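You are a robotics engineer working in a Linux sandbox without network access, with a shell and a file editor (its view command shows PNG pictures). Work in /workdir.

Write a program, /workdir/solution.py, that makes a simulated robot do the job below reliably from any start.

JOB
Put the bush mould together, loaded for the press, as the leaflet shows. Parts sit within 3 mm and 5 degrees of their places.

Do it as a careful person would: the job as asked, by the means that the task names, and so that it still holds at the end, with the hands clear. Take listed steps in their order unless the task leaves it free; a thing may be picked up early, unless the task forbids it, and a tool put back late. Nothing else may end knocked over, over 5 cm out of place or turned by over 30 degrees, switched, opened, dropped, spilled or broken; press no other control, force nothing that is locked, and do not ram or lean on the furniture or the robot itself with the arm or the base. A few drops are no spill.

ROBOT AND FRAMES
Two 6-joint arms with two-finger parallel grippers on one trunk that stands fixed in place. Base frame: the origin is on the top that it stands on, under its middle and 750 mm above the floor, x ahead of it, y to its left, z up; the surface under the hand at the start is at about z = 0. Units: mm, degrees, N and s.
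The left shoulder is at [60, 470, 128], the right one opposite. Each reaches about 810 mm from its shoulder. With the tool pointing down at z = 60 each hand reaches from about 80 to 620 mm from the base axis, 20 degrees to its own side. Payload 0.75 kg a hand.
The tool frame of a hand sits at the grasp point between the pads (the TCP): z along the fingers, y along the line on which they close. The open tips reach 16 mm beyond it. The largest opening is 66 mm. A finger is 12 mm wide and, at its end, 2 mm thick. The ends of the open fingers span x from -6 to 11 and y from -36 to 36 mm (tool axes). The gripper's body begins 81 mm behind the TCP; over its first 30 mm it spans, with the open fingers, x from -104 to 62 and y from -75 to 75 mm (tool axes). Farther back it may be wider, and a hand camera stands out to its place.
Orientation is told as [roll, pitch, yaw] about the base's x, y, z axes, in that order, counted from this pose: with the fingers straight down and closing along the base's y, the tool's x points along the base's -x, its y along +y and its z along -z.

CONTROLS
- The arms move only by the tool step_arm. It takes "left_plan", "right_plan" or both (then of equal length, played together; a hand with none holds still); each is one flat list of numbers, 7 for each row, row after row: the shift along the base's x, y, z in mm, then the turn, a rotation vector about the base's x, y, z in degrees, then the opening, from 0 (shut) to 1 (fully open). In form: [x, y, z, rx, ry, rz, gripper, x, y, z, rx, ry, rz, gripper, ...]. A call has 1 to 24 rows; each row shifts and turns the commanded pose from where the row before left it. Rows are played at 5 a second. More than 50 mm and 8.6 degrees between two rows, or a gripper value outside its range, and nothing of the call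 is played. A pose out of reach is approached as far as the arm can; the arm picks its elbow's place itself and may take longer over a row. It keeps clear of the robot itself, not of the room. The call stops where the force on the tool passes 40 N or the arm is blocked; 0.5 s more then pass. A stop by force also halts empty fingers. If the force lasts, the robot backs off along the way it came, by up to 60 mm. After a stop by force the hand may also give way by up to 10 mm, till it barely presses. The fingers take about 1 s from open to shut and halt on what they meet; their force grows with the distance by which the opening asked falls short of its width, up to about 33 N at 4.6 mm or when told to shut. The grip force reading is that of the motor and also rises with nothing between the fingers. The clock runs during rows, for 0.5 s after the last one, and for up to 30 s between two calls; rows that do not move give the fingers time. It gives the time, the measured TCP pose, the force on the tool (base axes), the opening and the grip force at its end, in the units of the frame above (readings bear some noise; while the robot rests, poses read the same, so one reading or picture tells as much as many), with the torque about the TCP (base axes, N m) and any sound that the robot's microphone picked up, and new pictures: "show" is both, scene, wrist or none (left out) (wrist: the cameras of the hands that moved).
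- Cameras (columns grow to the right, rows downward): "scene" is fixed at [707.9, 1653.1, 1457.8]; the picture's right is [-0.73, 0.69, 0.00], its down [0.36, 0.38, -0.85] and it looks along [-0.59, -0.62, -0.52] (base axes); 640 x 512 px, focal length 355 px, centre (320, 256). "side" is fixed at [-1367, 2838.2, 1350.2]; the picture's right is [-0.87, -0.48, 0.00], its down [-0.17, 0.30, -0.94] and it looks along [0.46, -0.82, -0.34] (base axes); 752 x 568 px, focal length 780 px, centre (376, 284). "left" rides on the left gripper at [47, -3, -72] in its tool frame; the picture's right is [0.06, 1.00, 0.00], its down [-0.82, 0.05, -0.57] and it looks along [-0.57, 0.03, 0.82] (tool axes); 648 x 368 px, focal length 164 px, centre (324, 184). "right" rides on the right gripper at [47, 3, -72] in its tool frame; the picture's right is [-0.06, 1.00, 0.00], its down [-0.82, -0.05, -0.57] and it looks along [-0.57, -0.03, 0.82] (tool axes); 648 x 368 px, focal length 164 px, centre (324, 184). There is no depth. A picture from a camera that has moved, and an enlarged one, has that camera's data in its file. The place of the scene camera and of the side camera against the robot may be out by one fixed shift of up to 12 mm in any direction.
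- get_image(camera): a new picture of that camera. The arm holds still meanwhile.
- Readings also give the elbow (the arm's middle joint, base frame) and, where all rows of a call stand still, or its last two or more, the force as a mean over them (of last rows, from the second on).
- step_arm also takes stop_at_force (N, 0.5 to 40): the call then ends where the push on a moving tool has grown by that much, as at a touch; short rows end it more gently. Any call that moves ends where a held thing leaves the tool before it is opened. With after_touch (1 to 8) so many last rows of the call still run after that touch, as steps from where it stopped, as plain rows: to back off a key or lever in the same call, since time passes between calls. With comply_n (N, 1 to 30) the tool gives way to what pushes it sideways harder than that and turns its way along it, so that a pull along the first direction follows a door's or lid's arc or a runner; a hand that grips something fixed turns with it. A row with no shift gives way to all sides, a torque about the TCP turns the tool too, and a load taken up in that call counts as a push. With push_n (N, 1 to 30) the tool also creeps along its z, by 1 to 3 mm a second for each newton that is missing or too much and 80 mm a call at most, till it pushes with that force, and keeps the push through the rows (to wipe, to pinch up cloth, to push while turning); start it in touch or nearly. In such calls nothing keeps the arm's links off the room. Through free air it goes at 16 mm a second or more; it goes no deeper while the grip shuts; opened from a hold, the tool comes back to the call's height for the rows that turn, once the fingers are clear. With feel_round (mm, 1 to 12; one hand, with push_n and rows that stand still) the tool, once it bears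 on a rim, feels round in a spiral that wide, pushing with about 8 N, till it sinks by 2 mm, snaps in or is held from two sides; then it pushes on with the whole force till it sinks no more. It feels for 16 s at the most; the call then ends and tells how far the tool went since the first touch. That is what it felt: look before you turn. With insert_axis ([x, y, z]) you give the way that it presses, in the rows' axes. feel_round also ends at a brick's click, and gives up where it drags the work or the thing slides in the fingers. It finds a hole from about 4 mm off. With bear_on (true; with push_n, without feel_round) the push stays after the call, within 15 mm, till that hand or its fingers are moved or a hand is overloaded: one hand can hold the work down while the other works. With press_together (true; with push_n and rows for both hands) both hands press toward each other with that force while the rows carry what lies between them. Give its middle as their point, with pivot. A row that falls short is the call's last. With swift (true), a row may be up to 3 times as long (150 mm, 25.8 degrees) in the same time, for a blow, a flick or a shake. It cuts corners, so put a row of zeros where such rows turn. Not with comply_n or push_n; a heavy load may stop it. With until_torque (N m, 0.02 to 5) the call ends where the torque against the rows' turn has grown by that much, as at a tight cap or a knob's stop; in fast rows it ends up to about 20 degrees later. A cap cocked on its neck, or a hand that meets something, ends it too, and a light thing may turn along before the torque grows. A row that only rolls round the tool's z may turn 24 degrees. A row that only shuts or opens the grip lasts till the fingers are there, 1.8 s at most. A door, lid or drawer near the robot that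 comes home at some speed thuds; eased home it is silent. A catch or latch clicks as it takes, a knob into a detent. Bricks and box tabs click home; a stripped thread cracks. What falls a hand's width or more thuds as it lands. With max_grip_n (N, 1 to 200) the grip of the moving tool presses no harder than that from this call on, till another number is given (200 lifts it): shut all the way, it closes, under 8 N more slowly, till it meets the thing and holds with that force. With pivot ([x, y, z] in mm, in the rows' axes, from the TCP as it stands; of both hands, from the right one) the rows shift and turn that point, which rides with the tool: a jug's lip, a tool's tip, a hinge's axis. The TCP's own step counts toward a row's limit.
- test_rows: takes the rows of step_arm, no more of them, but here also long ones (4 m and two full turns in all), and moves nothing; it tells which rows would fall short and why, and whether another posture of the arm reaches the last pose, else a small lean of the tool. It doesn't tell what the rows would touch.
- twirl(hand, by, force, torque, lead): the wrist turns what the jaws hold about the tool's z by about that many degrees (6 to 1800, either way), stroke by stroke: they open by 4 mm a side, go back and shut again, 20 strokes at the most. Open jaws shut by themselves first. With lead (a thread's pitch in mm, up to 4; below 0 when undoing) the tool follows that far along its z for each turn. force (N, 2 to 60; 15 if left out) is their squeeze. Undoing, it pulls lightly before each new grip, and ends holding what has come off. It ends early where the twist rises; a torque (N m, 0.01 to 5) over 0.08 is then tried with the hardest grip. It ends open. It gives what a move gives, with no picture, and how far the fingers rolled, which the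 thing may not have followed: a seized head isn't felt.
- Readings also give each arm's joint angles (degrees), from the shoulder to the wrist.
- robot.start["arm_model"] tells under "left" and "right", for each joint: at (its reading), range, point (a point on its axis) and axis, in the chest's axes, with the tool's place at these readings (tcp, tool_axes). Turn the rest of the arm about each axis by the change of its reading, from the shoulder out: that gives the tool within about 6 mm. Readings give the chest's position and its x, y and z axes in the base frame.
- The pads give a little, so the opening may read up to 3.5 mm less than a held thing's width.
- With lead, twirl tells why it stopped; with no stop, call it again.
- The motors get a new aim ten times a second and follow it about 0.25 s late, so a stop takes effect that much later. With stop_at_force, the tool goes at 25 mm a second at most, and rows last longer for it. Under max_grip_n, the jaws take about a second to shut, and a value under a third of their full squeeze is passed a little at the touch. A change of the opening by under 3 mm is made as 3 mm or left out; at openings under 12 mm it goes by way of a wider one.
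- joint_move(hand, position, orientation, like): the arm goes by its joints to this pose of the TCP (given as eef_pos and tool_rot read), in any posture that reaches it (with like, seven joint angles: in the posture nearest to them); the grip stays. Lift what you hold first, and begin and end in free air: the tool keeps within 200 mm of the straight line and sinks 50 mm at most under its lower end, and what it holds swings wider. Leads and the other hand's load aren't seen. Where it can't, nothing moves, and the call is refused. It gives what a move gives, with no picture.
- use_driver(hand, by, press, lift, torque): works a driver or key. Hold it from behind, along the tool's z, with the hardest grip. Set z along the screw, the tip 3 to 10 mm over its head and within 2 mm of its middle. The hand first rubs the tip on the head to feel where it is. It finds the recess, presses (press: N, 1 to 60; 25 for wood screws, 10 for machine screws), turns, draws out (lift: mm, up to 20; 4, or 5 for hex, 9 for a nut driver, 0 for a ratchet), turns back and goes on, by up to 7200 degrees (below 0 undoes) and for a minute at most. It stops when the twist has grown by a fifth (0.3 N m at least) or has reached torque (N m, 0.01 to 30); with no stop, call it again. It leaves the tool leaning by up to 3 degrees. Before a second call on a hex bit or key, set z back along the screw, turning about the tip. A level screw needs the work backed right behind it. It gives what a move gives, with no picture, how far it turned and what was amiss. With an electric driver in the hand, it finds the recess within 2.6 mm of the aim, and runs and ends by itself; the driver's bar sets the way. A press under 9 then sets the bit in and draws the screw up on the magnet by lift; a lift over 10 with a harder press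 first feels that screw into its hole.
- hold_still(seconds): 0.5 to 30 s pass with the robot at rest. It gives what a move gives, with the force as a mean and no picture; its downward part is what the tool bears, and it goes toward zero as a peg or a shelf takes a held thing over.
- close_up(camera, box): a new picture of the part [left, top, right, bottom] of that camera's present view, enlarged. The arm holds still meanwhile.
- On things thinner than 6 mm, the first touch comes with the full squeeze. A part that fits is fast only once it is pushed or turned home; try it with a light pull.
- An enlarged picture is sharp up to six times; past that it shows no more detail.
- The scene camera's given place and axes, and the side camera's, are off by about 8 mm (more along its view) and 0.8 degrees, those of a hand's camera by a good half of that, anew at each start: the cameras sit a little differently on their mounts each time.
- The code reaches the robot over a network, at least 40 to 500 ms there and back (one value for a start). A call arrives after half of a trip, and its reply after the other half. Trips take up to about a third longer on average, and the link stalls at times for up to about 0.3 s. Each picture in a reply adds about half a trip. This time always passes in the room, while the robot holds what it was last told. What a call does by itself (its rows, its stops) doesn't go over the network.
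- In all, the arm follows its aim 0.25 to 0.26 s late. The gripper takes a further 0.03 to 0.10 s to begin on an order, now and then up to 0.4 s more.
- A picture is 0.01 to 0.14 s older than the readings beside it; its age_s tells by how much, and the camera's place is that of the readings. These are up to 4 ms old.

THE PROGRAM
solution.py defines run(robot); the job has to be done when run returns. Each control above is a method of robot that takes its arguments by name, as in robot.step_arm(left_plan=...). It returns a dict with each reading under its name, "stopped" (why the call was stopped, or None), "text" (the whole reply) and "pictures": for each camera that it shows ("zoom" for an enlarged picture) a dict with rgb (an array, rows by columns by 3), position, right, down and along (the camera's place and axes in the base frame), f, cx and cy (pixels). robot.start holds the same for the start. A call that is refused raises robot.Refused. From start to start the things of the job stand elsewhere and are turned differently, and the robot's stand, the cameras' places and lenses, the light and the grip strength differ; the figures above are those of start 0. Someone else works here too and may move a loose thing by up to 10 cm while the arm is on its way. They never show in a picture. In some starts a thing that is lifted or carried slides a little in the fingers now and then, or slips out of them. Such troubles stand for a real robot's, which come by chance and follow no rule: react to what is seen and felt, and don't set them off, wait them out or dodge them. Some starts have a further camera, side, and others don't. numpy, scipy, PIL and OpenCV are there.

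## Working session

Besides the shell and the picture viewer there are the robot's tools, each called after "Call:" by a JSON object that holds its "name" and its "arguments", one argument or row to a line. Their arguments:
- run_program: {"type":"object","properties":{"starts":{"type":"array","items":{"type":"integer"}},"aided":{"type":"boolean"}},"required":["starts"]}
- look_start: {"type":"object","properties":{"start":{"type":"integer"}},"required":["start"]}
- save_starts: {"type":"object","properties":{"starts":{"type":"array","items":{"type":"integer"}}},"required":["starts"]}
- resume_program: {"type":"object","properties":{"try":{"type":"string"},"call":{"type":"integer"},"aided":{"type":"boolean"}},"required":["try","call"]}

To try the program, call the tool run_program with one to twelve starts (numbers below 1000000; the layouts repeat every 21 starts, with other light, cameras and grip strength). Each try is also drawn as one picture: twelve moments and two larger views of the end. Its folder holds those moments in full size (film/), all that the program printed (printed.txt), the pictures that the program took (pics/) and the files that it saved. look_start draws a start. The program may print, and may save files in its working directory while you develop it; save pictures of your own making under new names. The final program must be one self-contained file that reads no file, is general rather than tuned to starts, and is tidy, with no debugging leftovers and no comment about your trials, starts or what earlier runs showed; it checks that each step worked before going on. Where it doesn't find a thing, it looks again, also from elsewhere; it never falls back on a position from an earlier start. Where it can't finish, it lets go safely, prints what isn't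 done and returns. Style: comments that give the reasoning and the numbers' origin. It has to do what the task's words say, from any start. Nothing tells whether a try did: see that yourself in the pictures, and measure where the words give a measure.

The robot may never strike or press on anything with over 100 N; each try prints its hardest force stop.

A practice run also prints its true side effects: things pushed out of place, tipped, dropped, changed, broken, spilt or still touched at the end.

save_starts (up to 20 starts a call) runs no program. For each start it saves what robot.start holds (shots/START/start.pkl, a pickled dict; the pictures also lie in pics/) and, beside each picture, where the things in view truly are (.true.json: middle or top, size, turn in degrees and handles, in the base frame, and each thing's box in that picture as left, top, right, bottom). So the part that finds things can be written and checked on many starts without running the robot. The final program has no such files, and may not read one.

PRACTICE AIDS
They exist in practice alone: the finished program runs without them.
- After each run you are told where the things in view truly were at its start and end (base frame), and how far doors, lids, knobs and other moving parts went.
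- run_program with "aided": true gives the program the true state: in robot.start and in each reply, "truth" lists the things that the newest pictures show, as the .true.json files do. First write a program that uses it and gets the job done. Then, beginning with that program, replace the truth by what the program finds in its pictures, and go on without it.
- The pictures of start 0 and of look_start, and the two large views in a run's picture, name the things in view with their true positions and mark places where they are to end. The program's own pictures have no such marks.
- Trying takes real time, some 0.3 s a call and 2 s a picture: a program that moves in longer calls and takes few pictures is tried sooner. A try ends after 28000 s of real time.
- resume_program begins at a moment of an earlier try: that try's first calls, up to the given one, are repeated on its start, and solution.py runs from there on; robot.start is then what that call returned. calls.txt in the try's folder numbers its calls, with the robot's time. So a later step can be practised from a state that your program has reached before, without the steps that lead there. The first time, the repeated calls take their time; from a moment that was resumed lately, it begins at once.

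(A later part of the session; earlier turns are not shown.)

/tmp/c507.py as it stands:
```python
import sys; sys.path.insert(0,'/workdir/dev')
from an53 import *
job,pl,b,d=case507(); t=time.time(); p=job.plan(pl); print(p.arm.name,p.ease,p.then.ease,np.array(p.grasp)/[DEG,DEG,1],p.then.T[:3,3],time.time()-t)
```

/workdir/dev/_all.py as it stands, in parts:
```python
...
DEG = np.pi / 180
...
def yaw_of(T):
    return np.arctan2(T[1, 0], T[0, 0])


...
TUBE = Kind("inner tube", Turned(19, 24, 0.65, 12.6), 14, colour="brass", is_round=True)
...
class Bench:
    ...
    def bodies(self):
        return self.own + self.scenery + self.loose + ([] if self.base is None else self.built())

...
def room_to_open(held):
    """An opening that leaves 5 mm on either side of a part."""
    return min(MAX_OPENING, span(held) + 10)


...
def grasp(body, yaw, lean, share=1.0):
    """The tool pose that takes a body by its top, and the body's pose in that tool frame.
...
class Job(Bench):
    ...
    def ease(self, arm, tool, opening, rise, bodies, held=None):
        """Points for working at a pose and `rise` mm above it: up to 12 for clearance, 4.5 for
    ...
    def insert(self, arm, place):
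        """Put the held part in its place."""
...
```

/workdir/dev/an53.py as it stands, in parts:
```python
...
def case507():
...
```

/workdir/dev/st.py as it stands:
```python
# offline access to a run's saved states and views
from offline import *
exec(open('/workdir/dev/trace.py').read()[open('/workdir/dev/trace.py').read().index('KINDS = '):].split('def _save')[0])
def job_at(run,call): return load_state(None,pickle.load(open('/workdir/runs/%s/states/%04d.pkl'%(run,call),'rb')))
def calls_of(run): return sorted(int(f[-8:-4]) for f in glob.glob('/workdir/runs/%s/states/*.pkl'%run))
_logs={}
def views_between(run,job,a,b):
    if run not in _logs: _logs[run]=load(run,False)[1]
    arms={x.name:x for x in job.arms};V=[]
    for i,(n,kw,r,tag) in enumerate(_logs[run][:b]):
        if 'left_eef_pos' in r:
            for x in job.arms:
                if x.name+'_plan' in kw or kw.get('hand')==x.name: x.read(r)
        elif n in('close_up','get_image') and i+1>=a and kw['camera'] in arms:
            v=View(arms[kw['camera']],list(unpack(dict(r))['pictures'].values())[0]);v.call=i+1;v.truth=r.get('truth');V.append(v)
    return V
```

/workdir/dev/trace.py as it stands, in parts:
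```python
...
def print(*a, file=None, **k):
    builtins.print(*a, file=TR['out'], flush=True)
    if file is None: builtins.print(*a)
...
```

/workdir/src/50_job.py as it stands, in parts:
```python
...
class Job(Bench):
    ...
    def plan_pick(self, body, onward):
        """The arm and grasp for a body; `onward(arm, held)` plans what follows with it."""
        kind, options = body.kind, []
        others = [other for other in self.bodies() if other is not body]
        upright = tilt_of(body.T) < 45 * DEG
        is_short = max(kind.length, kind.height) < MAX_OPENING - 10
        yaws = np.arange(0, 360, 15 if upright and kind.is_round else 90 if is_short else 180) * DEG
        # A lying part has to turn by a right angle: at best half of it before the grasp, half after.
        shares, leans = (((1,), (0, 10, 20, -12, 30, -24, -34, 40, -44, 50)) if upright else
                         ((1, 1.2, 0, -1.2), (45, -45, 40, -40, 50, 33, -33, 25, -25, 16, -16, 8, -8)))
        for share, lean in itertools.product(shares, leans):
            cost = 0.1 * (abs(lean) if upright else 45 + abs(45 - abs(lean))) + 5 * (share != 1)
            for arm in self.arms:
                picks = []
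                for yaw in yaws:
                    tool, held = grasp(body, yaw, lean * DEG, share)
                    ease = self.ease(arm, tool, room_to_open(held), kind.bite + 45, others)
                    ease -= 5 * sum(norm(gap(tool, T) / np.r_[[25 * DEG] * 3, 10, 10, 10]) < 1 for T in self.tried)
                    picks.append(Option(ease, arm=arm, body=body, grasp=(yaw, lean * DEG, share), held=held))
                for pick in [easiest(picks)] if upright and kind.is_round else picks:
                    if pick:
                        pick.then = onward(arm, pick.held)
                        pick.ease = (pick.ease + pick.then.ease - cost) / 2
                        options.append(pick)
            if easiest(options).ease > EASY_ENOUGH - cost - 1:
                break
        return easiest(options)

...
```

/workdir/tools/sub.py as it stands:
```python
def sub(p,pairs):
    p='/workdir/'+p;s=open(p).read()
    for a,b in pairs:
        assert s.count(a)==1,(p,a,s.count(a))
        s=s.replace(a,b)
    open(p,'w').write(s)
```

```bash
cd /workdir; cat > /tmp/c507b.py <<'E'
import sys; sys.path.insert(0,'/workdir/dev')
from an53 import *
job,pl,b,d=case507()
print(job.base[:2,3], yaw_of(job.base)/DEG, b.T[:3,3], d)
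others=[x for x in job.bodies() if x is not b]
for share in (1,1.2,0,-1,-1.2):
  for lean in (8,-8,4,-4,1,-1):
    for yaw in (90,270):
      for arm in job.arms:
        tool,held=grasp(b,yaw*DEG,lean*DEG,share)
        e=job.ease(arm,tool,room_to_open(held),b.kind.bite+45,others)
        if e>-np.inf: print(share,lean,yaw,arm.name,round(e,1))
E
python3 /tmp/c507b.py; cat src/30_arm.py
```

```text
[307.58 -40.9 ] -80.0099925472479 [377.58  56.1    9.5 ] {'seed': -1, 'kind': 'inner tube', 'near': np.float64(1.5603656187819865)}
1 4 270 left 12.2
1.2 1 270 left 12.9
1.2 -1 90 left 12.8
-1.2 4 90 left 11.3
-1.2 -4 270 left 11.4
-1.2 1 90 left 12.2
-1.2 -1 270 left 12.3
# ---------------------------------------------------------------- an arm

JOINTS = [0, 1, 3, 4, 5, 6]         # the third of the seven readings is a dummy
# Half the band in which each joint stays put by friction, and the band's middle (measured with
# 2 mm steps). The shoulder's are for the wrist 400 mm out, and grow with that distance.
FRICTION = np.array([0.14, 0.64, 0.38, 0.15, 0.15, 0.13]) * DEG
SAG = np.array([0, -0.8, -0.37, 0, 0, 0]) * DEG
# How far a joint gives for each N mm, from its lag under a load and against a stop.
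GIVE = np.array([0.25, 0.25, 0.2, 0.4, 0.4, 1.0]) * DEG / 1000
# How far off the readings may be: six joint zeros, the camera's mount, the arm's foot.
ERROR_SPREAD = np.r_[np.array([1, 1, 1, 3, 2, 2]) * DEG, [0.4 * DEG] * 3, [4.0] * 3,
                     [0.3 * DEG] * 3, 3.0, 3.0, 1.0]
# Joint ranges clear of the postures in which a small step of the tool is a large one of the
# joints: the arm stretched or folded, the wrist straight or over the shoulder.
EASY = np.array([(-60, -58, 16, -100, 20, -180), (150, 180, 166, 100, 180, 180)])
REST = 1        # rows without a shift that end a move, as the arm follows 0.25 s late


class Arm:
    """One arm: where its tool truly is, and moves that allow for its joints' friction."""

    def __init__(self, robot, name):
        self.robot, self.name = robot, name
        self.side = 1 if name == "left" else -1
        start, model = robot.start, robot.start["arm_model"][name]
        chest = pose(np.array(start["chest axes"]).T, start["chest position"])
        self.axes = unit(np.array(model["axis"])[JOINTS] @ chest[:3, :3].T)
        self.points = apply(chest, np.array(model["point"])[JOINTS])
        self.zero = np.array(model["at"])[JOINTS] * DEG
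        low, high = np.array(model["range"])[JOINTS].T
        self.limits = np.array([np.maximum(low + 4, EASY[0]), np.minimum(high - 4, EASY[1])]) * DEG
        u, _, v = np.linalg.svd(np.array(model["tool_axes"]).T)
        self.home = chest @ pose(u @ v, model["tcp"])
        self.shoulder = self.points[1]
        self.read(start)
        picture = start["pictures"][name]
        u, _, v = np.linalg.svd(np.array([picture[k] for k in ("right", "down", "along")]).T)
        self.told_mount = inverse(self.home) @ pose(u @ v, picture["position"])
        self.set_errors(np.zeros(18))
        self.aim, self.aim_known = None, False
        self.grip = MAX_OPENING
        self.held = None        # a Body, with its pose in the tool frame
        # Command minus reading for each joint: the band's middle and half width, learnt on the way.
        self.band = np.c_[SAG, FRICTION]
        self.doubt = np.array([np.diag([0.7 * DEG, 0.3 * h]) ** 2 for h in FRICTION])
        self.heading = np.zeros(6)

    # -- kinematics

    def chain(self, q):
        """The tool pose that joint readings q stand for, and its Jacobian as nudges."""
        R, t, axes, points = np.eye(3), np.zeros(3), [], []
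        for axis, point, angle in zip(self.axes, self.points, q - self.zero):
            axes.append(R @ axis)
            points.append(R @ point + t)
            R = R @ turn(axis * angle)
            t = points[-1] - R @ point
        T = pose(R, t) @ self.home
        return T, np.c_[axes, np.cross(axes, T[:3, 3] - points)].T

    def set_errors(self, errors):
        self.errors = errors
        self.mount = nudge(self.told_mount, errors[6:12])
        foot = pose(p=self.points[0])
        self.foot = nudge(foot, errors[12:]) @ inverse(foot)

    def tool(self, q=None):
        """Where the tool truly is at readings q (now, if none are given)."""
        return self.foot @ self.chain((self.q if q is None else q) + self.errors[:6])[0]

    def solve(self, T, seed=None):
        """The readings at which the tool truly is at T, or None if it can't get there."""
        goal = inverse(self.foot) @ T
        q = self.rough(goal) if seed is None else seed + self.errors[:6]
        if q is None:
            return None
        for _ in range(12):
            now, J = self.chain(q)
            miss = gap(goal, now)
            if norm(miss[3:]) < 0.02 and norm(miss[:3]) < 1e-4:
                q = q - self.errors[:6]
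                return q if self.slack(q) > 0 else None
            q = q + np.clip(np.linalg.lstsq(J, miss, rcond=None)[0], -0.5, 0.5)
        return None

    def wrist(self, T):
        """From the shoulder to the wrist, with the tool at T."""
        return apply(T @ inverse(self.home), self.points[4]) - self.shoulder

    def rough(self, T):
        """Elbow-up joint angles for T in closed form, taking the links' offsets as small."""
        wrist = self.wrist(T)
        upper, fore = self.points[2] - self.shoulder, self.points[4] - self.points[2]
        a, b, c = norm(upper), norm(fore), norm(wrist)
        if not 0.2 * (a + b) < c < a + b - 1:
            return None

        def rise(v):
            return np.arctan2(v[2], norm(v[:2]))

        lift = rise(wrist) + np.arccos((a * a + c * c - b * b) / (2 * a * c))
        bend = np.arccos((c * c - a * a - b * b) / (2 * a * b))
        q = self.zero.copy()
        q[0] += self.axes[0, 2] * wrap(np.arctan2(wrist[1], wrist[0]) - np.arctan2(fore[1], fore[0]))
        q[1] -= lift - np.arctan2(upper[2], upper[:2] @ unit(fore[:2]))
        q[2] += bend - np.arccos(unit(upper) @ unit(fore))
        for _ in range(6):
            now, J = self.chain(q)
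            q[3:] += np.clip(np.linalg.lstsq(J[:3, 3:], gap(T, now)[:3], rcond=None)[0], -0.8, 0.8)
        q[5] = wrap(q[5])
        return q

    def slack(self, q):
        """Degrees left to the nearest of the limits that this program keeps to."""
        return np.minimum(q - self.limits[0], self.limits[1] - q).min() / DEG

    # -- moves

    def read(self, reply):
        """Joint angles from a reply: the angles (0.04 degrees of noise) and the pose (0.15 mm)."""
        name = self.name
        q = np.array(reply[name + "_joint angles"])[JOINTS] * DEG
        R = Rotation.from_euler("xyz", reply[name + "_tool_rot"], degrees=True).as_matrix()
        T, J = self.chain(q)
        weights = 1 / np.r_[[0.04 * DEG] * 3, [0.15] * 3] ** 2
        miss = gap(pose(R @ FINGERS_DOWN, reply[name + "_eef_pos"]), T)
        self.q = q + np.linalg.solve(J.T * weights @ J + np.eye(6) / (0.04 * DEG) ** 2, J.T * weights @ miss)
        self.opening = reply[name + "_opening"]
        self.force = np.array(reply[name + "_contact_force"])

    def play(self, aims, rest=REST, **options):
        """Send commanded poses as rows."""
        rows, aim = [], self.aim
        for new in list(aims) + [aims[-1]] * rest:
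            step = gap(new, aim)
            parts = int(max(norm(step[3:]) / 48, norm(step[:3]) / (8.3 * DEG))) + 1
            rows += [np.r_[step[3:] / parts, step[:3] / parts / DEG, self.grip / MAX_OPENING]] * parts
            aim = new
        for i in range(0, len(rows), 24):
            reply = self.robot.step_arm(**{self.name + "_plan": np.ravel(rows[i:i + 24]).tolist()}, **options)
            self.read(reply)
            short = [line for line in reply["text"].splitlines() if "out of reach" in line]
            if reply["stopped"] or short:
                self.aim, self.aim_known = self.chain(self.q + self.band[:, 0] * self.lever(self.q))[0], False
                raise Trouble("the %s arm was stopped: %s" % (self.name, reply["stopped"] or short[0]))
        self.aim = aim

    def lever(self, q):
        return np.array([1, max(0.4, norm(self.wrist(self.chain(q)[0])[:2]) / 400), 1, 1, 1, 1])

    def follow(self, path, rest=REST, free=True, push=0.0):
        """Take the joints through the readings in `path`, a row each.

        A joint trails its command by the edge of its friction band, so the command leads by
        that much in the direction in which the joint has to go. It also leads by what each
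        joint gives under the load, less a `push` (N) that then acts straight down. After a move
        through `free` air, what the joints still trail by corrects the bands.
        """
        begin, last, aims = self.q.copy(), self.q, []
        lift = (self.held.kind.weight if self.held else 0) - push
        for q in path:
            moving = np.abs(q - last) > 0.02 * DEG
            self.heading = np.where(moving, np.sign(q - last), self.heading)
            last = np.where(moving, q, last)
            command = q + (self.band[:, 0] + self.heading * self.band[:, 1]) * self.lever(q)
            aims.append(self.chain(command + GIVE * self.chain(q)[1][5] * lift)[0])
        self.play(aims, rest)
        if free and self.aim_known:
            self.learn((command - self.q) / self.lever(self.q), np.abs(self.q - begin).max())

    def learn(self, lag, travel):
        """A Kalman step for each joint's band; the bands drift with the posture."""
        drift = 0.15 * DEG + min(0.02 * travel, 0.2 * DEG)
        for j in range(6):
            P = self.doubt[j] + np.diag([drift, 0.15 * drift]) ** 2
            H = np.array([1.0, self.heading[j]])
            gain = P @ H / (H @ P @ H + (0.05 * DEG) ** 2)
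            self.band[j] += gain * (lag[j] - H @ self.band[j])
            self.doubt[j] = P - np.outer(gain, H @ P)
        self.band[:, 1] = np.clip(self.band[:, 1], 0.3 * FRICTION, 2 * FRICTION)

    def timed(self, corners, pace, start=None):
        """Rows along straight joint moves through `corners`: at most `pace` mm or pace / 5
        degrees of the tool to a row, easing in and out."""
        corners = np.array([self.q if start is None else start] + list(corners))
        steps = [gap(self.tool(b), self.tool(a)) for a, b in zip(corners, corners[1:])]
        turns = np.abs(np.diff(corners, axis=0)).max(1) / DEG
        marks = np.r_[0, np.cumsum([max(norm(s[3:]), 5 * t, 1e-6) for s, t in zip(steps, turns)])]
        count = int(marks[-1] / pace) + 3
        speed = np.minimum(1, np.minimum(np.arange(count) + 1, count - np.arange(count) - 0.5) / 2.5)
        at = np.cumsum(speed) / speed.sum() * marks[-1]
        return np.array([np.interp(at, marks, column) for column in corners.T]).T

    def reach(self, T, seed=None):
        q = self.solve(T, seed)
        if q is None:
            raise Trouble("a pose is out of the %s arm's reach" % self.name)
        return q

    def slide(self, T, pace=8.0, free=True, push=0.0):
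        """Take the tool to T in a straight line; a short one is a single row, which strays least."""
        begin, path = self.tool(), [self.q]
        way = gap(T, begin)
        count = int(max(norm(way[3:]), 200 * norm(way[:3])) / pace) + 1
        for i in range(1, count + 1):
            path.append(self.reach(nudge(begin, way * i / count), path[-1]))
        self.follow(path[1:], REST + (pace > 8), free, push)

    def step(self, T, points, free=True, push=0.0):
        """One short row towards T that puts the tool's `points` on their vertical lines.

        To turn back one of the three large joints, its command has to jump across the friction
        band (10 mm and more at the tool), and it lands a millimetre off. So these only go on,
        and the wrist makes up the rest by leaning the tool some tenths of a degree.
        """
        now, J = self.tool(), self.chain(self.q + self.errors[:6])[1]
        rows, wanted = [J[:3] / (0.7 * DEG)], [gap(T, now)[:3] / (0.7 * DEG)]
        for point in points:
            weights = 1 / np.array([0.15, 0.15, 0.7])
            rows.append(weights[:, None] * (J[3:] + np.cross(J[:3].T, now[:3, :3] @ point).T))
            wanted.append(weights * (apply(T, point) - apply(now, point)))
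        going = self.heading * (1, 1, 1, 0, 0, 0)
        bounds = np.where(going > 0, 0, -np.inf), np.where(going < 0, 0, np.inf)
        change = lsq_linear(np.vstack(rows), np.concatenate(wanted), bounds, "bvls").x
        self.follow([self.q + change], REST + 1, free, push)

    def off_line(self, T, points):
        """How far the tool's `points` are beside where they would be at T."""
        return np.linalg.norm((apply(self.tool(), points) - apply(T, points))[:, :2], axis=1).max()

    def approach(self, T, points, within):
        """Bring the tool down to T in steps, until its `points` are `within` so many mm of their line.

        Every joint arrives from the side from which it will go on downwards: what it trails by
        at one step is what it will trail by at the next.
        """
        first = self.reach(shifted(T, 6 * UP), self.q)
        ahead = self.reach(T, first) - first
        side = np.where(np.abs(ahead) > 0.03 * DEG, np.sign(ahead), np.where(first > self.q, 1, -1))
        run_up = side * np.maximum(np.abs(ahead), 0.3 * DEG)
        self.follow(np.vstack([self.timed([first - 1.5 * run_up], 14), first - np.outer((0.9, 0.3), run_up)]))
        for height in (3,) + (0,) * 7:
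            self.step(shifted(T, height * UP), points)
            if not height and self.off_line(T, points) < within and self.tool()[2, 3] < T[2, 3] + 2:
                break
        if max(self.off_line(T, points), self.tool()[2, 3] - T[2, 3]) > 7:
            raise Surprise("the %s hand meets something on its way down" % self.name)

    def haul(self, shift, push=0.0):
        """Take the fingertips sideways against friction. The soft joints pull with about 1 N for
        each mm by which the command leads, so that lead is built up by a mm at a time."""
        goal, lead = shifted(self.tool(), shift), np.zeros(3)
        for _ in range(10):
            self.step(shifted(goal, lead), [TIP], False, push)
            miss = (apply(goal, TIP) - apply(self.tool(), TIP)) * (1, 1, 0)
            if norm(miss) < 0.7:
                break
            lead += miss / max(1.0, norm(miss))
        self.relax()

    def relax(self):
        """Take any push off, lest the hand drop when it lets go."""
        self.follow([self.q], free=False)

    def reset_aim(self):
        """Rows shift a commanded pose that no reading tells. After a joint move it is known."""
        self.aim = self.chain(self.q + self.band[:, 0] * self.lever(self.q))[0]
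        angles = Rotation.from_matrix(self.aim[:3, :3] @ FINGERS_DOWN).as_euler("xyz", degrees=True)
        self.read(self.robot.joint_move(hand=self.name, position=self.aim[:3, 3].tolist(), orientation=angles.tolist(),
                                        like=np.insert(self.q / DEG, 2, 0).tolist()))
        self.aim_known = True

    def set_grip(self, opening, **options):
        """A row that only works the fingers lasts until they are there."""
        self.grip = float(np.clip(opening, 0, MAX_OPENING))
        self.play([self.aim], **options)

    # -- pictures

    def picture(self, points=None, margin=12.0):
        """A picture enlarged on `points` and `margin` mm round them (six times at the most)."""
        if points is None:
            return View(self, self.robot.get_image(camera=self.name)["pictures"][self.name])
        local = apply(inverse(self.tool() @ self.mount), points)
        depth = np.maximum(local[:, 2:], 20)
        uv, edge = local[:, :2] / depth * FOCAL + (WIDTH / 2, HEIGHT / 2), margin * FOCAL / depth
        size = np.array([WIDTH, HEIGHT])
        low, high = np.clip((uv - edge).min(0), 0, size), np.clip((uv + edge).max(0), 0, size)
        half = max(1 / 6, ((high - low) / size).max()) * size / 2
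        return self.enlarged(np.clip((low + high) / 2, half, size - half), half)

    def enlarged(self, middle, half):
        box = [int(round(v)) for v in np.r_[middle - half, middle + half]]
        return View(self, self.robot.close_up(camera=self.name, box=box)["pictures"]["zoom"])


def calibrate(arms, sightings, fingertips, base):
    """Fit both arms' errors and the base's pose to what the cameras saw.

    `sightings` are (view, match) of the mould base and `fingertips` the same of the hands' own
    fingers; each match holds its pose and information relative to the camera.
    """
    def residuals(x):
        for i, arm in enumerate(arms):
            arm.set_errors(x[18 * i:18 * i + 18] * ERROR_SPREAD)
        T = flat(x[36], x[37], base[2, 3], x[38] / 100)
        out = [x[:36]]
        out += [root @ gap(inverse(view.arm.tool(view.q) @ view.arm.mount) @ T, seen)
                for view, seen, root in sightings]
        out += [root @ gap(inverse(view.arm.mount), seen) for view, seen, root in fingertips]
        return np.concatenate(out)

    start = np.r_[np.concatenate([arm.errors / ERROR_SPREAD for arm in arms]), base[:2, 3], 100 * yaw_of(base)]
    result = least_squares(residuals, start, loss="soft_l1", f_scale=2.5, max_nfev=12)
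    residuals(result.x)     # leaves the arms with the errors that were found
    return flat(result.x[36], result.x[37], base[2, 3], result.x[38] / 100)


def sighting(view, match):
    """A match relative to its camera, with the root of its information for `calibrate`.

    The readings' own noise (0.2 mm, 0.05 degrees) limits what one picture can tell.
    """
    to_camera = np.kron(np.eye(2), view.camera[:3, :3].T)
    lever = np.eye(6)
    lever[3:, :3] = np.cross(np.eye(3), match.T[:3, 3] - view.camera[:3, 3]).T
    noise = lever @ np.diag(np.r_[[0.05 * DEG] * 3, [0.2] * 3] ** 2) @ lever.T
    covariance = np.linalg.inv(match.information + 1e-6 * np.eye(6)) + noise
    root = np.linalg.cholesky(np.linalg.inv(to_camera @ covariance @ to_camera.T)).T
    return view, inverse(view.camera) @ match.T, root
```

```bash
cd /workdir/tools; python3 - <<'E'
from sub import sub
sub('src/50_job.py',[("(45, -45, 40, -40, 50, 33, -33, 25, -25, 16, -16, 8, -8)))","(45, -45, 40, -40, 50, 33, -33, 25, -25, 16, -16, 8, -8, 2, -2)))")])
E
cd /workdir; python3 /tmp/c507.py; cd dev; time python3 mc.py /tmp/mc0.pkl /tmp/mc4.pkl; cat ../resume.sh ../build.sh; cat x_foreign.py x_lean.py x_wall.py tail_resume.py
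```

```text
left 5.902454384524631 8.972024916333655 [270.   2.   1.] [180.  -50.    9.5] 5.042738676071167
('cavity plate', False) {'NONE': 1}
('core pin', True) {'NONE': 3, 'relay': 17, 'blocker': 2}
('guide pin', True) {'NONE': 1, 'direct': 4, 'relay': 5}
('inner tube', True) {'relay': 6, 'blocker': 3, 'NONE': 1}
('outer shell', True) {'relay': 5}
max t 81.5
2 core pin lying [456.0, 38.0] [(0.7, 'pin block'), (25.0, "arm's foot")] 17.9
78 inner tube lying [313.0, 101.0] [(5.2, 'mould base'), (14.6, 'pin block')] 20.5
113 guide pin lying [373.0, 26.0] [(1.1, 'mould base'), (25.0, "arm's foot")] 10.0
142 cavity plate  [190.0, -67.0] [(0.7, 'mould base'), (25.0, "arm's foot")] 2.0
250 core pin lying [393.0, -112.0] [(1.0, 'pin block'), (25.0, "arm's foot")] 23.3
357 core pin lying [321.0, -67.0] [(3.2, 'pin block'), (25.0, "arm's foot")] 31.5
#!/bin/bash
# resume.sh RUN:CALL ... : dev build that goes on from whichever saved state fits robot.start (else runs from the start)
cd /workdir
(cat src/[0-9]*.py dev/rec.py dev/trace.py $EXTRA; echo "_run = run"; echo "STATES = ["
for x in "$@"; do echo "'$(base64 -w0 runs/${x%%:*}/states/$(printf %04d ${x##*:}).pkl)',"; done; echo "]"; cat dev/tail_resume.py) > solution.py
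python3 -m py_compile solution.py && rm -rf __pycache__ && wc -l solution.py
#!/bin/bash
# build.sh            -> final solution ; build.sh TAIL -> dev build
cd /workdir
if [ -z "$1" ]; then cat src/[0-9]*.py > solution.py; else cat src/[0-9]*.py dev/rec.py dev/trace.py dev/tail_$1.py > solution.py; fi
python3 -m py_compile solution.py && rm -rf __pycache__ && wc -l solution.py
# the state comes from another try of the same start: take the arms from the readings and look again
_ls = load_state
def load_state(robot, d):
    s = _ls(robot, d)
    for a in s.arms:
        a.read(robot.start); a.held = None; a.grip = MAX_OPENING; a.reset_aim()
    s.active = min(s.arms, key=lambda a: abs(a.tool()[1, 3])); s.forget(); s.to_do[0].fetched = False
    return s
def _one(s):
    s.persist(s.fill, 5, s.to_do[0])
    raise Trouble('the test ends after one place')
Job.assemble = _one
# injected: pot and plunger plates are shoved off their places, verify brings them back
def _truth(s):
    r = TR['robot'].get_image(camera='scene'); t = r['truth']; t = t['things'] if isinstance(t, dict) else t
    b = [x for x in t if x['name'] == 'mould base'][0]; B = flat(*b['centre'][:2], 0, yaw_of(s.base))
    _say('TRUE', ' '.join('%s(%.1f %.1f)%s' % (x['name'][:3], *apply(inverse(B), x['centre'])[:2], x['tilt'] or '') for x in t if ('plate' in x['name'] or x['name'] in ('guide pin', 'rubber charge')) and abs(apply(inverse(B), x['centre'])[1]) < 20))
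_verify2, _shove2 = Job.verify, Job.shove
def _sh(s, pl, d):
    n = len(TR['robot'].log); _shove2(s, pl, d)
    _say('SHOVED', s.active and s.active.name, (s.base[:3, :3].T @ d).round(1), len(TR['robot'].log) - n, 'calls')
Job.shove = _sh
def _v(s, pl, *a):
    _verify2(s, pl, *a)
    if a or not is_plate(pl.kind): return
    _truth(s)
    for x in TARGETS:
        _say('INJECT', x); s.shove(Body(pl.kind, s.base @ pl.body.T), x * s.base[:3, 0]); _truth(s)
        _verify2(s, pl); _truth(s)
Job.verify = _v
# injected fault: the last core pin, tube and shell are first laid along the base's side, 3 mm from it
_DONE = set()
def _lay(s, place):
    kind = place.kind; body = next(b for b in s.loose if b.kind is kind)
    rest, kind.rest = kind.rest, flat(0, 0, -900)
    try: move = next(m for m in s.plan_moves([body]) if m.ease > 10)
    finally: kind.rest = rest
    s.pick(move); s.stand(move.arm, move.then); body = s.loose[-1]
    _say('INJECT laid', kind.name, body.T[:3, 3].round(), 'tilt', round(tilt_of(body.T) / DEG))
    near = -np.sign(s.base[0, 1])
    for x, side in itertools.product((0, 40, -40, 70, -70), (near, -near)):
        wall = Body(kind, s.base @ flat(x, side * (45 + kind.width / 2 + 3), -12) @ pose(turn([0, np.pi / 2, 0]), kind.width / 2 * UP))
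        others = [b for b in s.bodies() if b is not body]
        if Obstacles(solids_of(others)).clearance(solids_of([wall])) < 2: continue
        best_ = []
        for arm, lean, yaw, yaw2 in itertools.product(s.arms, (16, 25, 33, -16, -25), (90, 270), (90, 270)):
            tool, held = grasp(wall, yaw * DEG, lean * DEG, 0.6); tool2, _ = grasp(body, yaw2 * DEG, lean * DEG, 0.6)
            e = min(s.ease(arm, T, room_to_open(held), 60, others) for T in (tool, tool2))
            best_.append(Option(e, arm=arm, body=body, grasp=(yaw2 * DEG, lean * DEG, 0.6), held=held, tool=tool))
        o = easiest(best_)
        if o:
            s.pick(o); T = o.tool @ o.arm.held.T
            s.stand(o.arm, Option(0, T=shifted(T, (wall.T - T)[:3, 3])))
            _say('INJECT at wall', kind.name, wall.T[:3, 3].round()); s.forget(); return
    _say('INJECT no wall spot')
_fill2 = Job.fill
def _f(s, place):
    if place.kind in (CORE_PIN, TUBE, SHELL) and place.T[0, 3] < -1 and place.kind not in _DONE and s.stock_known:
        _DONE.add(place.kind)
        try: _lay(s, place)
        except StopIteration: _say('INJECT no way to lay')
    return _fill2(s, place)
Job.fill = _f
def _upto(s):
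    s.calibrate()
    while s.to_do[0].kind is not POT_PLATE:
        s.persist(s.fill, 6, s.to_do[0]); s.to_do, s.tried = s.to_do[1:], []
    raise Trouble('the test ends before the pot plate')
Job.assemble = _upto
_wrap(Job, 'plan', lambda s, p, c, pl: _say('   moves', p.body.kind.name, 'BY ENDS' if by_its_ends(p.held) else 'across'))
def run(robot):
    robot = TR['robot'] = Recorder(robot); TR['t0'] = time.time()
    import base64
    st = robot.start

    if st.get('time_s', 99) > 1:
        states = [pickle.loads(base64.b64decode(s)) for s in STATES]
        if 'left_joint angles' in st:
            state = min(states, key=lambda d: sum(norm(a['q'] / DEG - np.array(st[a['name'] + '_joint angles'])[JOINTS]) for a in d['arms']))
        else: state = states[0]
        job = load_state(robot, state)
        Job.__new__ = lambda cls, *a: job
        Job.__init__ = lambda s, r: None
        Job.calibrate = lambda s: None
    try: _run(robot)
    except Exception: print(traceback.format_exc()[-700:])
    _say('end')
real	6m19.586s
user	11m55.150s
sys	0m0.200s
```

```bash
cd /workdir; cat runs/067_start507/printed.txt; sed -n 235,275p runs/067_start507/calls.txt | cut -c1-200; cat src/40_bench.py
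```

```text
The core pin came to rest 15 mm above its place; aiming again.
Trying again: the left arm was stopped: stopped in row 6 (left hand): the held thing left the tool; the commanded pose is now the measured one.
Trying again: the fingers stand 0.0 mm apart, so they don't hold the core pin.
Trying again: the left arm was stopped: stopped in row 14 (left hand): the held thing left the tool; the commanded pose is now the measured one.
Trying again: the fingers stand 0.0 mm apart, so they don't hold the inner tube.
Trying again: neither arm can bring the inner tube to its place.
Trying again: neither arm can bring the inner tube to its place.
Trying again: neither arm can bring the inner tube to its place.
Trying again: neither arm can bring the inner tube to its place.
Trying again: neither arm can bring the inner tube to its place.
Trying again: neither arm can bring the inner tube to its place.
Trying again: neither arm can bring the inner tube to its place.
Trying again: neither arm can bring the inner tube to its place.
Trying again: neither arm can bring the inner tube to its place.
Trying again: neither arm can bring the inner tube to its place.
Trying again: neither arm can bring the inner tube to its place.
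Trying again: neither arm can bring the inner tube to its place.
Trying again: neither arm can bring the inner tube to its place.
Stopping, as neither arm can bring the inner tube to its place. Not in the mould: inner tube, cavity plate, outer shell, outer shell, outer shell, pot plate, rubber charge, rubber charge, plunger plate.
235 387.8 s step_arm
236 389.2 s step_arm
237 390.4 s step_arm
238 392.3 s step_arm
239 398.0 s step_arm
240 399.4 s step_arm
241 399.4 s close_up
242 401.6 s step_arm
243 402.8 s step_arm
244 403.9 s step_arm
245 405.1 s step_arm
246 406.3 s step_arm
247 407.4 s step_arm
248 408.6 s step_arm
249 409.6 s step_arm
250 410.9 s step_arm
251 412.5 s step_arm
252 416.6 s step_arm
253 416.6 s close_up
254 422.1 s step_arm
255 427.5 s step_arm
256 429.3 s step_arm
257 429.3 s close_up
258 431.2 s step_arm
259 432.4 s step_arm
260 433.5 s step_arm
261 434.9 s step_arm
262 436.1 s step_arm
263 437.4 s step_arm
264 443.0 s step_arm
265 445.6 s step_arm
266 445.6 s close_up
267 447.8 s step_arm
268 449.0 s step_arm
269 450.1 s step_arm
270 451.3 s step_arm
271 452.5 s step_arm
272 453.6 s step_arm
273 454.8 s step_arm
274 455.9 s step_arm
275 457.1 s step_arm

# ---------------------------------------------------------------- the bench

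BENCH = np.array([(-140, -560), (660, 475)])     # what the hands reach, short of the next job's things
LEAFLETS = np.array([(300, -400), (750, 850)])   # where a leaflet's foot could be in their way
ROUGH = np.r_[[4 * DEG] * 3, 20, 20, 15]         # how far off an uncalibrated camera may be
LYING_FLAT = np.r_[0.3 * DEG, 0.3 * DEG, 1, 30, 30, 1.0]
FOUND = 0.5     # merit from which a match counts; other things reach about 0.4, a part 0.6 to 0.9
PACE = 32       # mm a row between places: brisk, yet the lagging joints cut corners by little


def level(base):
    return flat(*base[:2, 3], BASE.height / 2, yaw_of(base))


def has_colour(kind, T, views, others):
    """Black parts have a quarter of the top's brightness, brass has half its share of blue."""
    if not kind.colour:
        return True
    tints = np.vstack([view.tints(kind.shape, T, others) for view in views])
    if not len(tints):
        return False
    if kind.colour == "black":
        return np.percentile(tints.mean(1), 25) < 0.42
    return np.percentile(tints[:, 2] / (tints[:, 0] + 0.01), 25) < 0.7


def has_hollows(kind, T, views, others):
    """The three plates have one outline; the cavities or the pot between the guide holes tell them
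    apart. Half of these edges or more show on the right plate, a third at most on another."""
    if kind not in (CAVITY_PLATE, POT_PLATE):
        return True
    hollows, edges = solid_shape(*kind.shape.solids), kind.shape.sharp
    hollows.sharp = edges[(np.abs(edges[:, 0, :2]) < (70, 25)).all(1)]
    return fit(hollows, T, views, LYING_FLAT / 100, 0.7, 0.7, others).score > 0.4


class Bench:
    """Both arms and what is known to stand where."""

    def __init__(self, robot):
        self.robot = robot
        self.arms = [Arm(robot, "left"), Arm(robot, "right")]
        self.own = [Body(MAST, np.eye(4))] + [Body(ARM_FOOT, flat(*arm.shoulder[:2])) for arm in self.arms]
        self.base = None
        self.mould = [Body(BASE, np.eye(4))]    # the base and the parts in it, in the base's frame
        self.scenery, self.loose = [], []
        self.misses = []        # matches that have been followed up: one that comes up again is likely false
        self.floor = 100.0      # a hand in transit keeps ROOMY above this: at first the guide pins
        self.stock_known = False
        self.surveys, self.enough = 0, FOUND
        self.active = None

    def built(self, base=None):
        return [Body(body.kind, (self.base if base is None else base) @ body.T) for body in self.mould]

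    def bodies(self):
        return self.own + self.scenery + self.loose + ([] if self.base is None else self.built())

    def forget(self):
        """Until the bench has been seen again, there may even be a plate on top of the guide pins."""
        self.floor, self.stock_known = 120.0, False

    # -- getting about

    def travel(self, arm, T):
        """Straight up out of tight places, across, and straight down to T; the other arm makes way."""
        if self.active not in (None, arm):
            self.park(self.active)
        self.active = arm
        obstacles = Obstacles(solids_of(self.bodies()))

        def room(q):
            moving = hand_solids(arm.tool(q), max(arm.opening, arm.grip), arm.held)
            return min(obstacles.clearance(moving), lowest(moving) - self.floor)

        out, down = climb(arm, arm.q, room), climb(arm, arm.reach(T), room)[::-1]
        if not arm.aim_known:
            arm.follow(arm.timed(out, 10))
            arm.reset_aim()
            out = [arm.q]
        legs = [(out, 12), ([out[-1]] + way(arm, out[-1], down[0], room), PACE), (down, 12)]
        arm.follow(np.vstack([arm.timed(leg[1:], pace, leg[0]) for leg, pace in legs if len(leg) > 1]), rest=2)
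        if norm(gap(arm.tool(), T)[3:]) > 25:       # friction alone leaves it up to 18 mm off
            raise Surprise("something holds the %s hand back" % arm.name)

    def park(self, arm):
        self.travel(arm, pose(attitude(0, 0), (230, arm.side * 380, 220)))
        self.active = None

    # -- calibration

    def sight_base(self, arm, view):
        """Find the base in a whole picture, then measure it in an enlarged one."""
        starts = candidates(BASE.shape, BASE.rest, np.pi, [view], *BENCH, 4)
        rough = best(fit(BASE.shape, T, [view], ROUGH, 6) for T in starts)
        if rough.merit() < 0.55:
            return None
        view = arm.picture(apply(rough.T, BASE.shape.corners()))
        match = best(fit(BASE.shape, rough.T, [view], ROUGH, reach) for reach in (1.5, 3, 6))
        return (view, match) if match.merit() > 0.65 else None

    def sight_fingertips(self, arm):
        shape = fingertips_shape(arm.opening)
        view = arm.picture(apply(arm.tool(), shape.sharp[:, 0]), 10)
        starts = [view.tool @ pose(p=shift) for shift in itertools.product((-4, 0, 4), (-4, 0, 4), (-4, 4))]
        match = best(fit(shape, T, [view], np.r_[[0.5 * DEG] * 3, 5, 5, 5], 3, 0.2, None, view.tool) for T in starts)
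        return [sighting(view, match)] if match.score > 0.72 else []

    def calibrate(self):
        """Each hand's camera looks at the mould base from seven sides, and at its own fingers."""
        sightings, fingertips = [], []

        def add(view, match):
            match.T = facing(match.T, self.base)
            sightings.append(sighting(view, match))
            self.base = calibrate(self.arms, sightings, fingertips, self.base)

        for arm in self.arms:
            arm.reset_aim()
            self.park(arm)
        for arm in self.arms:
            for x in (260, 140, 380):
                self.travel(arm, pose(attitude(0, 0), (x, arm.side * 60, 220)))
                found = self.sight_base(arm, arm.picture())
                if found:
                    break
            else:
                raise Trouble("the %s hand's camera doesn't find the mould base" % arm.name)
            if self.base is None:
                self.base = level(facing(found[1].T, flat(0, 0, 0, -np.pi / 2)))
            fingertips += self.sight_fingertips(arm)
            add(*found)
            outward = np.arctan2(*(self.base[:3, 3] - arm.shoulder)[1::-1])
            for yaw, lean, distance, beyond in ((70, 0, 230, -70), (0, 12, 210, -30), (-80, 0, 230, -70),
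                                                (-35, 30, 230, 0), (35, 35, 290, 0), (0, 20, 270, -70)):
                R = attitude(outward + yaw * DEG, lean * DEG)
                target = self.base[:3, 3] + beyond * np.array([np.cos(outward), np.sin(outward), 0])
                T = pose(R, target - R @ (arm.mount[:3, 3] + distance * np.array([-0.1, 0, 1])))
                if arm.solve(T) is None:
                    continue
                self.travel(arm, T)
                view, near = arm.picture(apply(self.base, BASE.shape.corners()), 20), self.base[:2, 3]
                starts = candidates(BASE.shape, BASE.rest, np.pi, [view], near - 30, near + 30, 2) + [self.base]
                match = best(fit(BASE.shape, T, [view], ROUGH, reach) for T in starts for reach in (2, 5))
                if match.merit() > FOUND:
                    add(view, match)
            fingertips += self.sight_fingertips(arm)
        self.base = calibrate(self.arms, sightings, fingertips, self.base)

    # -- what stands where

    def survey(self):
        """Each camera sees its side of the bench strip by strip, from other places each time.

        The fingers are in the picture's lower half, so the upper one is taken, enlarged twice.
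        """
        ahead, aside, inward = ((0, 200, 0), (-25, 130, 25), (20, 290, -20))[self.surveys % 3]
        self.surveys += 1
        views, half = [], np.array([WIDTH, HEIGHT]) / 4
        obstacles = Obstacles(solids_of(self.bodies()))
        for arm in sorted(self.arms, key=lambda arm: arm is not self.active):
            arm.grip = MAX_OPENING
            for x, lean in ((390, 25), (370, 0), (230, 0), (130, -8), (125, -30)):
                T = pose(attitude(-arm.side * inward * DEG, lean * DEG), (x + ahead, arm.side * aside, 200))
                if arm.solve(T) is not None and obstacles.clearance(hand_solids(T, MAX_OPENING)) > ROOMY:
                    self.travel(arm, T)
                    views += [arm.enlarged(half * (i, 1) + (shift, 0), half) for i, shift in ((1, 12), (3, -12))]
        return views

    def recognise(self, kind, starts, views, count, reach=2.5, sunk=False, enough=None):
        """Up to `count` things of a kind that the views show near the poses `starts`. They can't
        be where another thing is, unless they are `sunk` in the mould or the pin block."""
        known = self.bodies()
        taken, found = self.loose if sunk else known, []
        matches = [fit(kind.shape, T, views, LYING_FLAT, reach, 0.7, known)
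                   for T in starts if not overlaps(Body(kind, T), taken)]
        for match, miss in itertools.product(matches, self.misses):
            match.score -= 0.1 * (miss.kind is kind and norm((match.T - miss.T)[:3, 3]) < 8)
        for match in sorted(matches, key=Match.merit, reverse=True):
            body = Body(kind, match.T)
            if (len(found) < count and match.merit() > (enough or self.enough) and not overlaps(body, taken + found)
                    and has_colour(kind, match.T, views, known) and has_hollows(kind, match.T, views, known)):
                found.append(body)
        return found

    def search(self, kind, rest, views, count, area=BENCH):
        """Things of a kind that lie as `rest`. A small outline fits in many places, so many are tried."""
        yaws = 0 if kind.is_round and tilt_of(rest) < 1 else np.pi
        starts = candidates(kind.shape, rest, yaws, views, *area, 8 if kind.length > 100 else 70)
        found = self.recognise(kind, starts, views, count)
        if tilt_of(rest) > 1:
            # Seen from one side only, a standing pin looks like one that lies with an end at its foot.
            upright = shifted(kind.rest, (rest[2, 3] - kind.width / 2) * UP)
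            ends = [flat(*apply(body.T, along * kind.height * UP)[:2]) @ upright
                    for body in found for along in np.linspace(-0.6, 0.6, 13)]
            standing = self.recognise(kind, ends, views, count)
            found = standing + [body for body in found if not overlaps(body, standing)]
        return found[:count]

    def dropped_in(self, place, views):
        """A part that left the hand over its place may have dropped right in, or part of the way.

        Down there few of its edges show, and a charge's are lost against the pot's walls; but there
        are few poses to try, so a weak match of the right colour is worth a close look.
        """
        seat, heights = self.base @ place.T, [] if place.kind is CHARGE else np.arange(5, place.entry, 5)
        return (self.recognise(place.kind, [seat @ flat(x, 0) for x in (0, 6, -6)], views, 1, sunk=True, enough=0.37)
                or self.recognise(place.kind, [shifted(seat, z * UP) for z in heights], views, 1, sunk=True))

    def identify(self, views, places):
        """Find the mould, the scenery and the parts for `places`; returns those that are missing."""
        mould, wanted = Assembly(self.mould), [place.kind for place in places]
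        match = fit(mould, self.base, views, LYING_FLAT, 3, 0.7)
        if match.merit() < FOUND:
            starts = candidates(BASE.shape, BASE.rest, np.pi, views, *BENCH, 8)
            match = best([match] + [fit(mould, facing(T, self.base), views, LYING_FLAT, 3, 0.7) for T in starts])
        self.base = level(match.T)
        # Not every survey shows all the scenery (least of all the next job's leaflet), yet it is still there.
        blocks, leaflets = ([body for body in self.scenery if body.kind is kind] for kind in (BLOCK, LEAFLET))
        self.scenery, self.loose = [], []
        blocks = self.search(BLOCK, BLOCK.rest, views, 1) or blocks
        self.scenery += blocks
        # Only a leaflet's foot line lies level, and that tells little of where it ends.
        feet = candidates(LEAFLET.shape, flat(0, 0, 0, -30 * DEG), 60 * DEG, views, *LEAFLETS, 16)
        starts = [T @ flat(x, y) for T in feet for x in (0, 7, 14) for y in (-16, 0, 16)]
        found = self.recognise(LEAFLET, starts, views, 2, 4)
        self.scenery += (found + [body for body in leaflets if not overlaps(body, found)])[:2]

        def missing(kind):
            return wanted.count(kind) - sum(body.kind is kind for body in self.loose)

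        if places and places[0].fetched:
            self.loose += self.dropped_in(places[0], views)
        # Large things come first, as their edges mimic small ones.
        kinds = sorted(dict.fromkeys(wanted), key=lambda kind: -kind.length)
        for kind in kinds:
            if kind is GUIDE_PIN:
                starts = [block.T @ place for block in blocks for place in BLOCK_PLACES]
                self.loose += self.recognise(kind, starts, views, missing(kind), sunk=True)
            else:
                self.loose += self.search(kind, kind.rest, views, missing(kind))
        # What has slipped from a hand may lie on its side, or on top of something.
        supports = [(0.0, BENCH)]
        for body in self.built() + blocks + self.loose:
            if body.kind.length > 100:
                corners = apply(body.T, body.shape.corners())
                supports.append((corners[:, 2].max(), (corners[:, :2].min(0), corners[:, :2].max(0))))
        for (height, area), kind in itertools.product(supports, kinds):
            lying = [pose(turn([0, np.pi / 2, 0]), kind.width / 2 * UP)] if kind.is_round else []
            for rest in lying + [kind.rest]:
                if missing(kind):
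                    self.loose += self.search(kind, shifted(rest, height * UP), views, missing(kind), area)
        return [kind for kind in kinds if missing(kind)]

    def take_stock(self, places):
        """While a part is missing, look from elsewhere and take ever weaker matches: a close look
        comes before any grasp."""
        views = []
        for self.enough in (FOUND, FOUND - 0.03, FOUND - 0.07):
            views += self.survey()
            if not self.identify(views, places):
                break
        # From now on it is enough to keep above the small parts (41 mm), wherever someone moves them.
        self.floor, self.stock_known = 32.0, True
```

```bash
cd /workdir; awk '{printf "%s%s ", $1, ($4=="close_up"?"c":($4=="step_arm"?"s":$4))} END{print ""}' runs/067_start507/calls.txt | cut -c1-4000 | fold -w 200 | sed -n 5,16p; ls runs/059_start213/states | tr '\n' ' '; python3 - <<'E'
import sys; sys.path.insert(0,'/workdir/dev')
from st import *
for run in ('059_start213','025_start24'):
  for c in calls_of(run):
    j=job_at(run,c); pl=j.to_do[0]; print(run,c,pl.kind.name,pl.T[0,3],len(j.mould),[a.held and a.held.kind.name for a in j.arms]) if pl.kind is TUBE else 0
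E
sed -n '/^KINDS/,$p' dev/trace.py
```

```text
 176s 177s 178s 179s 180s 181s 182s 183s 184s 185s 186s 187c 188s 189c 190s 191s 192s 193s 194s 195s 196s 197s 198joint_move 199s 200c 201c 202s 203c 204c 205s 206c 207c 208s 209c 210c 211s 212c 213c 
214s 215s 216c 217c 218s 219c 220c 221s 222c 223c 224s 225c 226c 227s 228c 229c 230s 231s 232c 233s 234s 235s 236s 237s 238s 239s 240s 241c 242s 243s 244s 245s 246s 247s 248s 249s 250s 251s 252s 253c 
254s 255s 256s 257c 258s 259s 260s 261s 262s 263s 264s 265s 266c 267s 268s 269s 270s 271s 272s 273s 274s 275s 276s 277s 278s 279s 280s 281s 282s 283s 284c 285s 286s 287c 288s 289s 290s 291s 292s 293s 
294s 295s 296s 297s 298s 299s 300joint_move 301s 302c 303c 304s 305c 306c 307s 308c 309c 310s 311c 312c 313s 314c 315c 316s 317s 318c 319c 320s 321c 322c 323s 324c 325c 326s 327c 328c 329s 330c 331c 3
32s 333s 334c 335s 336s 337s 338s 339s 340s 341s 342c 343s 344s 345s 346s 347s 348s 349s 350s 351s 352s 353s 354s 355s 356s 357s 358s 359s 360s 361s 362c 363s 364c 365s 366s 367s 368s 369s 370s 371c 3
72s 373s 374s 375s 376s 377s 378s 379s 380s 381s 382s 383s 384s 385s 386s 387s 388s 389s 390c 391s 392c 393c 394s 395c 396c 397s 398c 399c 400s 401c 402c 403s 404c 405c 406s 407s 408c 409c 410s 411c 4
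12c 413s 414c 415c 416s 417c 418c 419s 420c 421c 422s 423c 424c 425s 426c 427c 428s 429c 430c 431s 432c 433c 434s 435c 436c 437s 438s 439c 440c 441s 442c 443c 444s 445c 446c 447s 448c 449c 450s 451c 4
52c 453s 454c 455c 456s 457c 458c 459s 460c 461c 462s 463c 464c 465s 466c 467c 468s 469s 470c 471c 472s 473c 474c 475s 476c 477c 478s 479c 480c 481s 482c 483c 484s 485c 486c 487s 488c 489c 490s 491c 4
92c 493s 494c 495c 496s 497c 498c 499s 500s 501c 502c 503s 504c 505c 506s 507c 508c 509s 510c 511c 512s 513c 514c 515s 516c 517c 518s 519c 520c 521s 522c 523c 524s 525c 526c 527s 528c 529c 530s 531s 5
32c 533c 534s 535c 536c 537s 538c 539c 540s 541c 542c 543s 544c 545c 546s 547c 548c 549s 550c 551c 552s 553c 554c 555s 556c 557c 558s 559c 560c 561s 562s 563c 564c 565s 566c 567c 568s 569c 570c 571s 5
72c 573c 574s 575c 576c 577s 578c 579c 580s 581c 582c 583s 584c 585c 586s 587c 588c 589s 590c 591c 592s 593s 594c 595c 596s 597c 598c 599s 600c 601c 602s 603c 604c 605s 606c 607c 608s 609c 610c 611s 6
12c 613c 614s 615c 616c 617s 618c 619c 620s 621c 622c 623s 624s 625c 626c 627s 628c 629c 630s 631c 632c 633s 634c 635c 636s 637c 638c 639s 640c 641c 642s 643c 644c 645s 646c 647c 648s 649c 650c 651s 6
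0041.pkl 0104.pkl 0140.pkl 0165.pkl 0190.pkl 0219.pkl 0242.pkl 0267.pkl 0291.pkl 0336.pkl 0357.pkl 0390.pkl 0416.pkl 0447.pkl 0471.pkl 0500.pkl 059_start213 219 inner tube 47.0 6 [None, None]
059_start213 242 inner tube 0.0 7 [None, None]
059_start213 267 inner tube -47.0 8 [None, None]
025_start24 239 inner tube 47.0 6 [None, None]
025_start24 263 inner tube 0.0 7 [None, None]
025_start24 265 inner tube 0.0 7 [None, None]
025_start24 321 inner tube -47.0 8 [None, None]
KINDS = {k.name: k for k in list(globals().values()) if isinstance(k, Kind)}
def _pack(b): return None if b is None else (b.kind.name, b.T)
def _unpack(b): return None if b is None else Body(KINDS[b[0]], b[1])
def dump_state(s):
    arms = [{k: _pack(v) if k == 'held' else v for k, v in a.__dict__.items() if k != 'robot'} for a in s.arms]
    return dict(arms=arms, base=s.base, floor=s.floor, surveys=s.surveys, stock_known=s.stock_known, left=len(s.to_do), placed=s.to_do[0].body is not None, fetched=s.to_do[0].fetched,
                active=s.active and s.active.name, **{k: [_pack(b) for b in getattr(s, k)] for k in ('own', 'mould', 'scenery', 'loose')})
def load_state(robot, d):
    s = Job.__new__(Job); s.robot = robot; s.arms = []; s.tried = []; s.put_downs = 0; s.misses = []; s.enough = FOUND
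    for a in d['arms']:
        arm = Arm.__new__(Arm); arm.__dict__.update(a, robot=robot, held=_unpack(a['held'])); s.arms.append(arm)
    for k in ('base', 'floor', 'surveys', 'stock_known'): setattr(s, k, d[k])
    for k in ('own', 'mould', 'scenery', 'loose'): setattr(s, k, [_unpack(b) for b in d[k]])
    s.places = leaflet_places()
    for pl, b in zip(s.places[:-d['left']], s.mould[1:]): pl.body = b
    s.to_do = s.places[-d['left']:]; s.active = next((a for a in s.arms if a.name == d['active']), None)
    if d['placed']: s.to_do[0].body = s.mould[-1]
    s.to_do[0].fetched = d.get("fetched", False)
    return s
def _save(s, pl):
    if hasattr(TR['robot'], 'f'):
        os.makedirs('states', exist_ok=True); pickle.dump(dump_state(s), open('states/%04d.pkl' % len(TR['robot'].log), 'wb'))
_wrap(Job, 'fill', None, _save)
def _ch(s, r, c):
    t = TR['robot'].truth if hasattr(TR['robot'], 'f') else None; t = (t['things'] if isinstance(t, dict) else t) or []
    pot = [x for x in t if x['name'] == 'pot plate']
    true = [(apply(inverse(flat(*pot[0]['centre'][:2], 0, yaw_of(s.base))), x['centre'])[:2].round(1).tolist(), float(np.round(wrap(x['yaw'] - yaw_of(s.base) / DEG, 180), 1))) for x in t if x['name'] == 'rubber charge' and x['centre'][2] > 50] if pot else ''
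    TR['fits'] = []
    _say('  CHARGES', [((-s.base[:3, :3].T @ d)[:2].round(1).tolist(), float(np.round(wrap(yaw_of(T) - yaw_of(s.base), np.pi) / DEG, 1))) for T, d in r], 'true', true)
_wrap(Job, 'measure_charges', _ch)
_wrap(Job, 'drag', lambda s, r, c, T, d: _say('  dragged', (s.base[:3, :3].T @ d).round(1)))
_wrap(Job, 'thread', lambda s, r, c, *a: _say('  thread:', r, _flush('thread')))
_wrap(Job, 'shove', lambda s, r, c, pl, d: _say('  SHOVED', pl.kind.name, s.active and s.active.name, (s.base[:3, :3].T @ d).round(1)))
```

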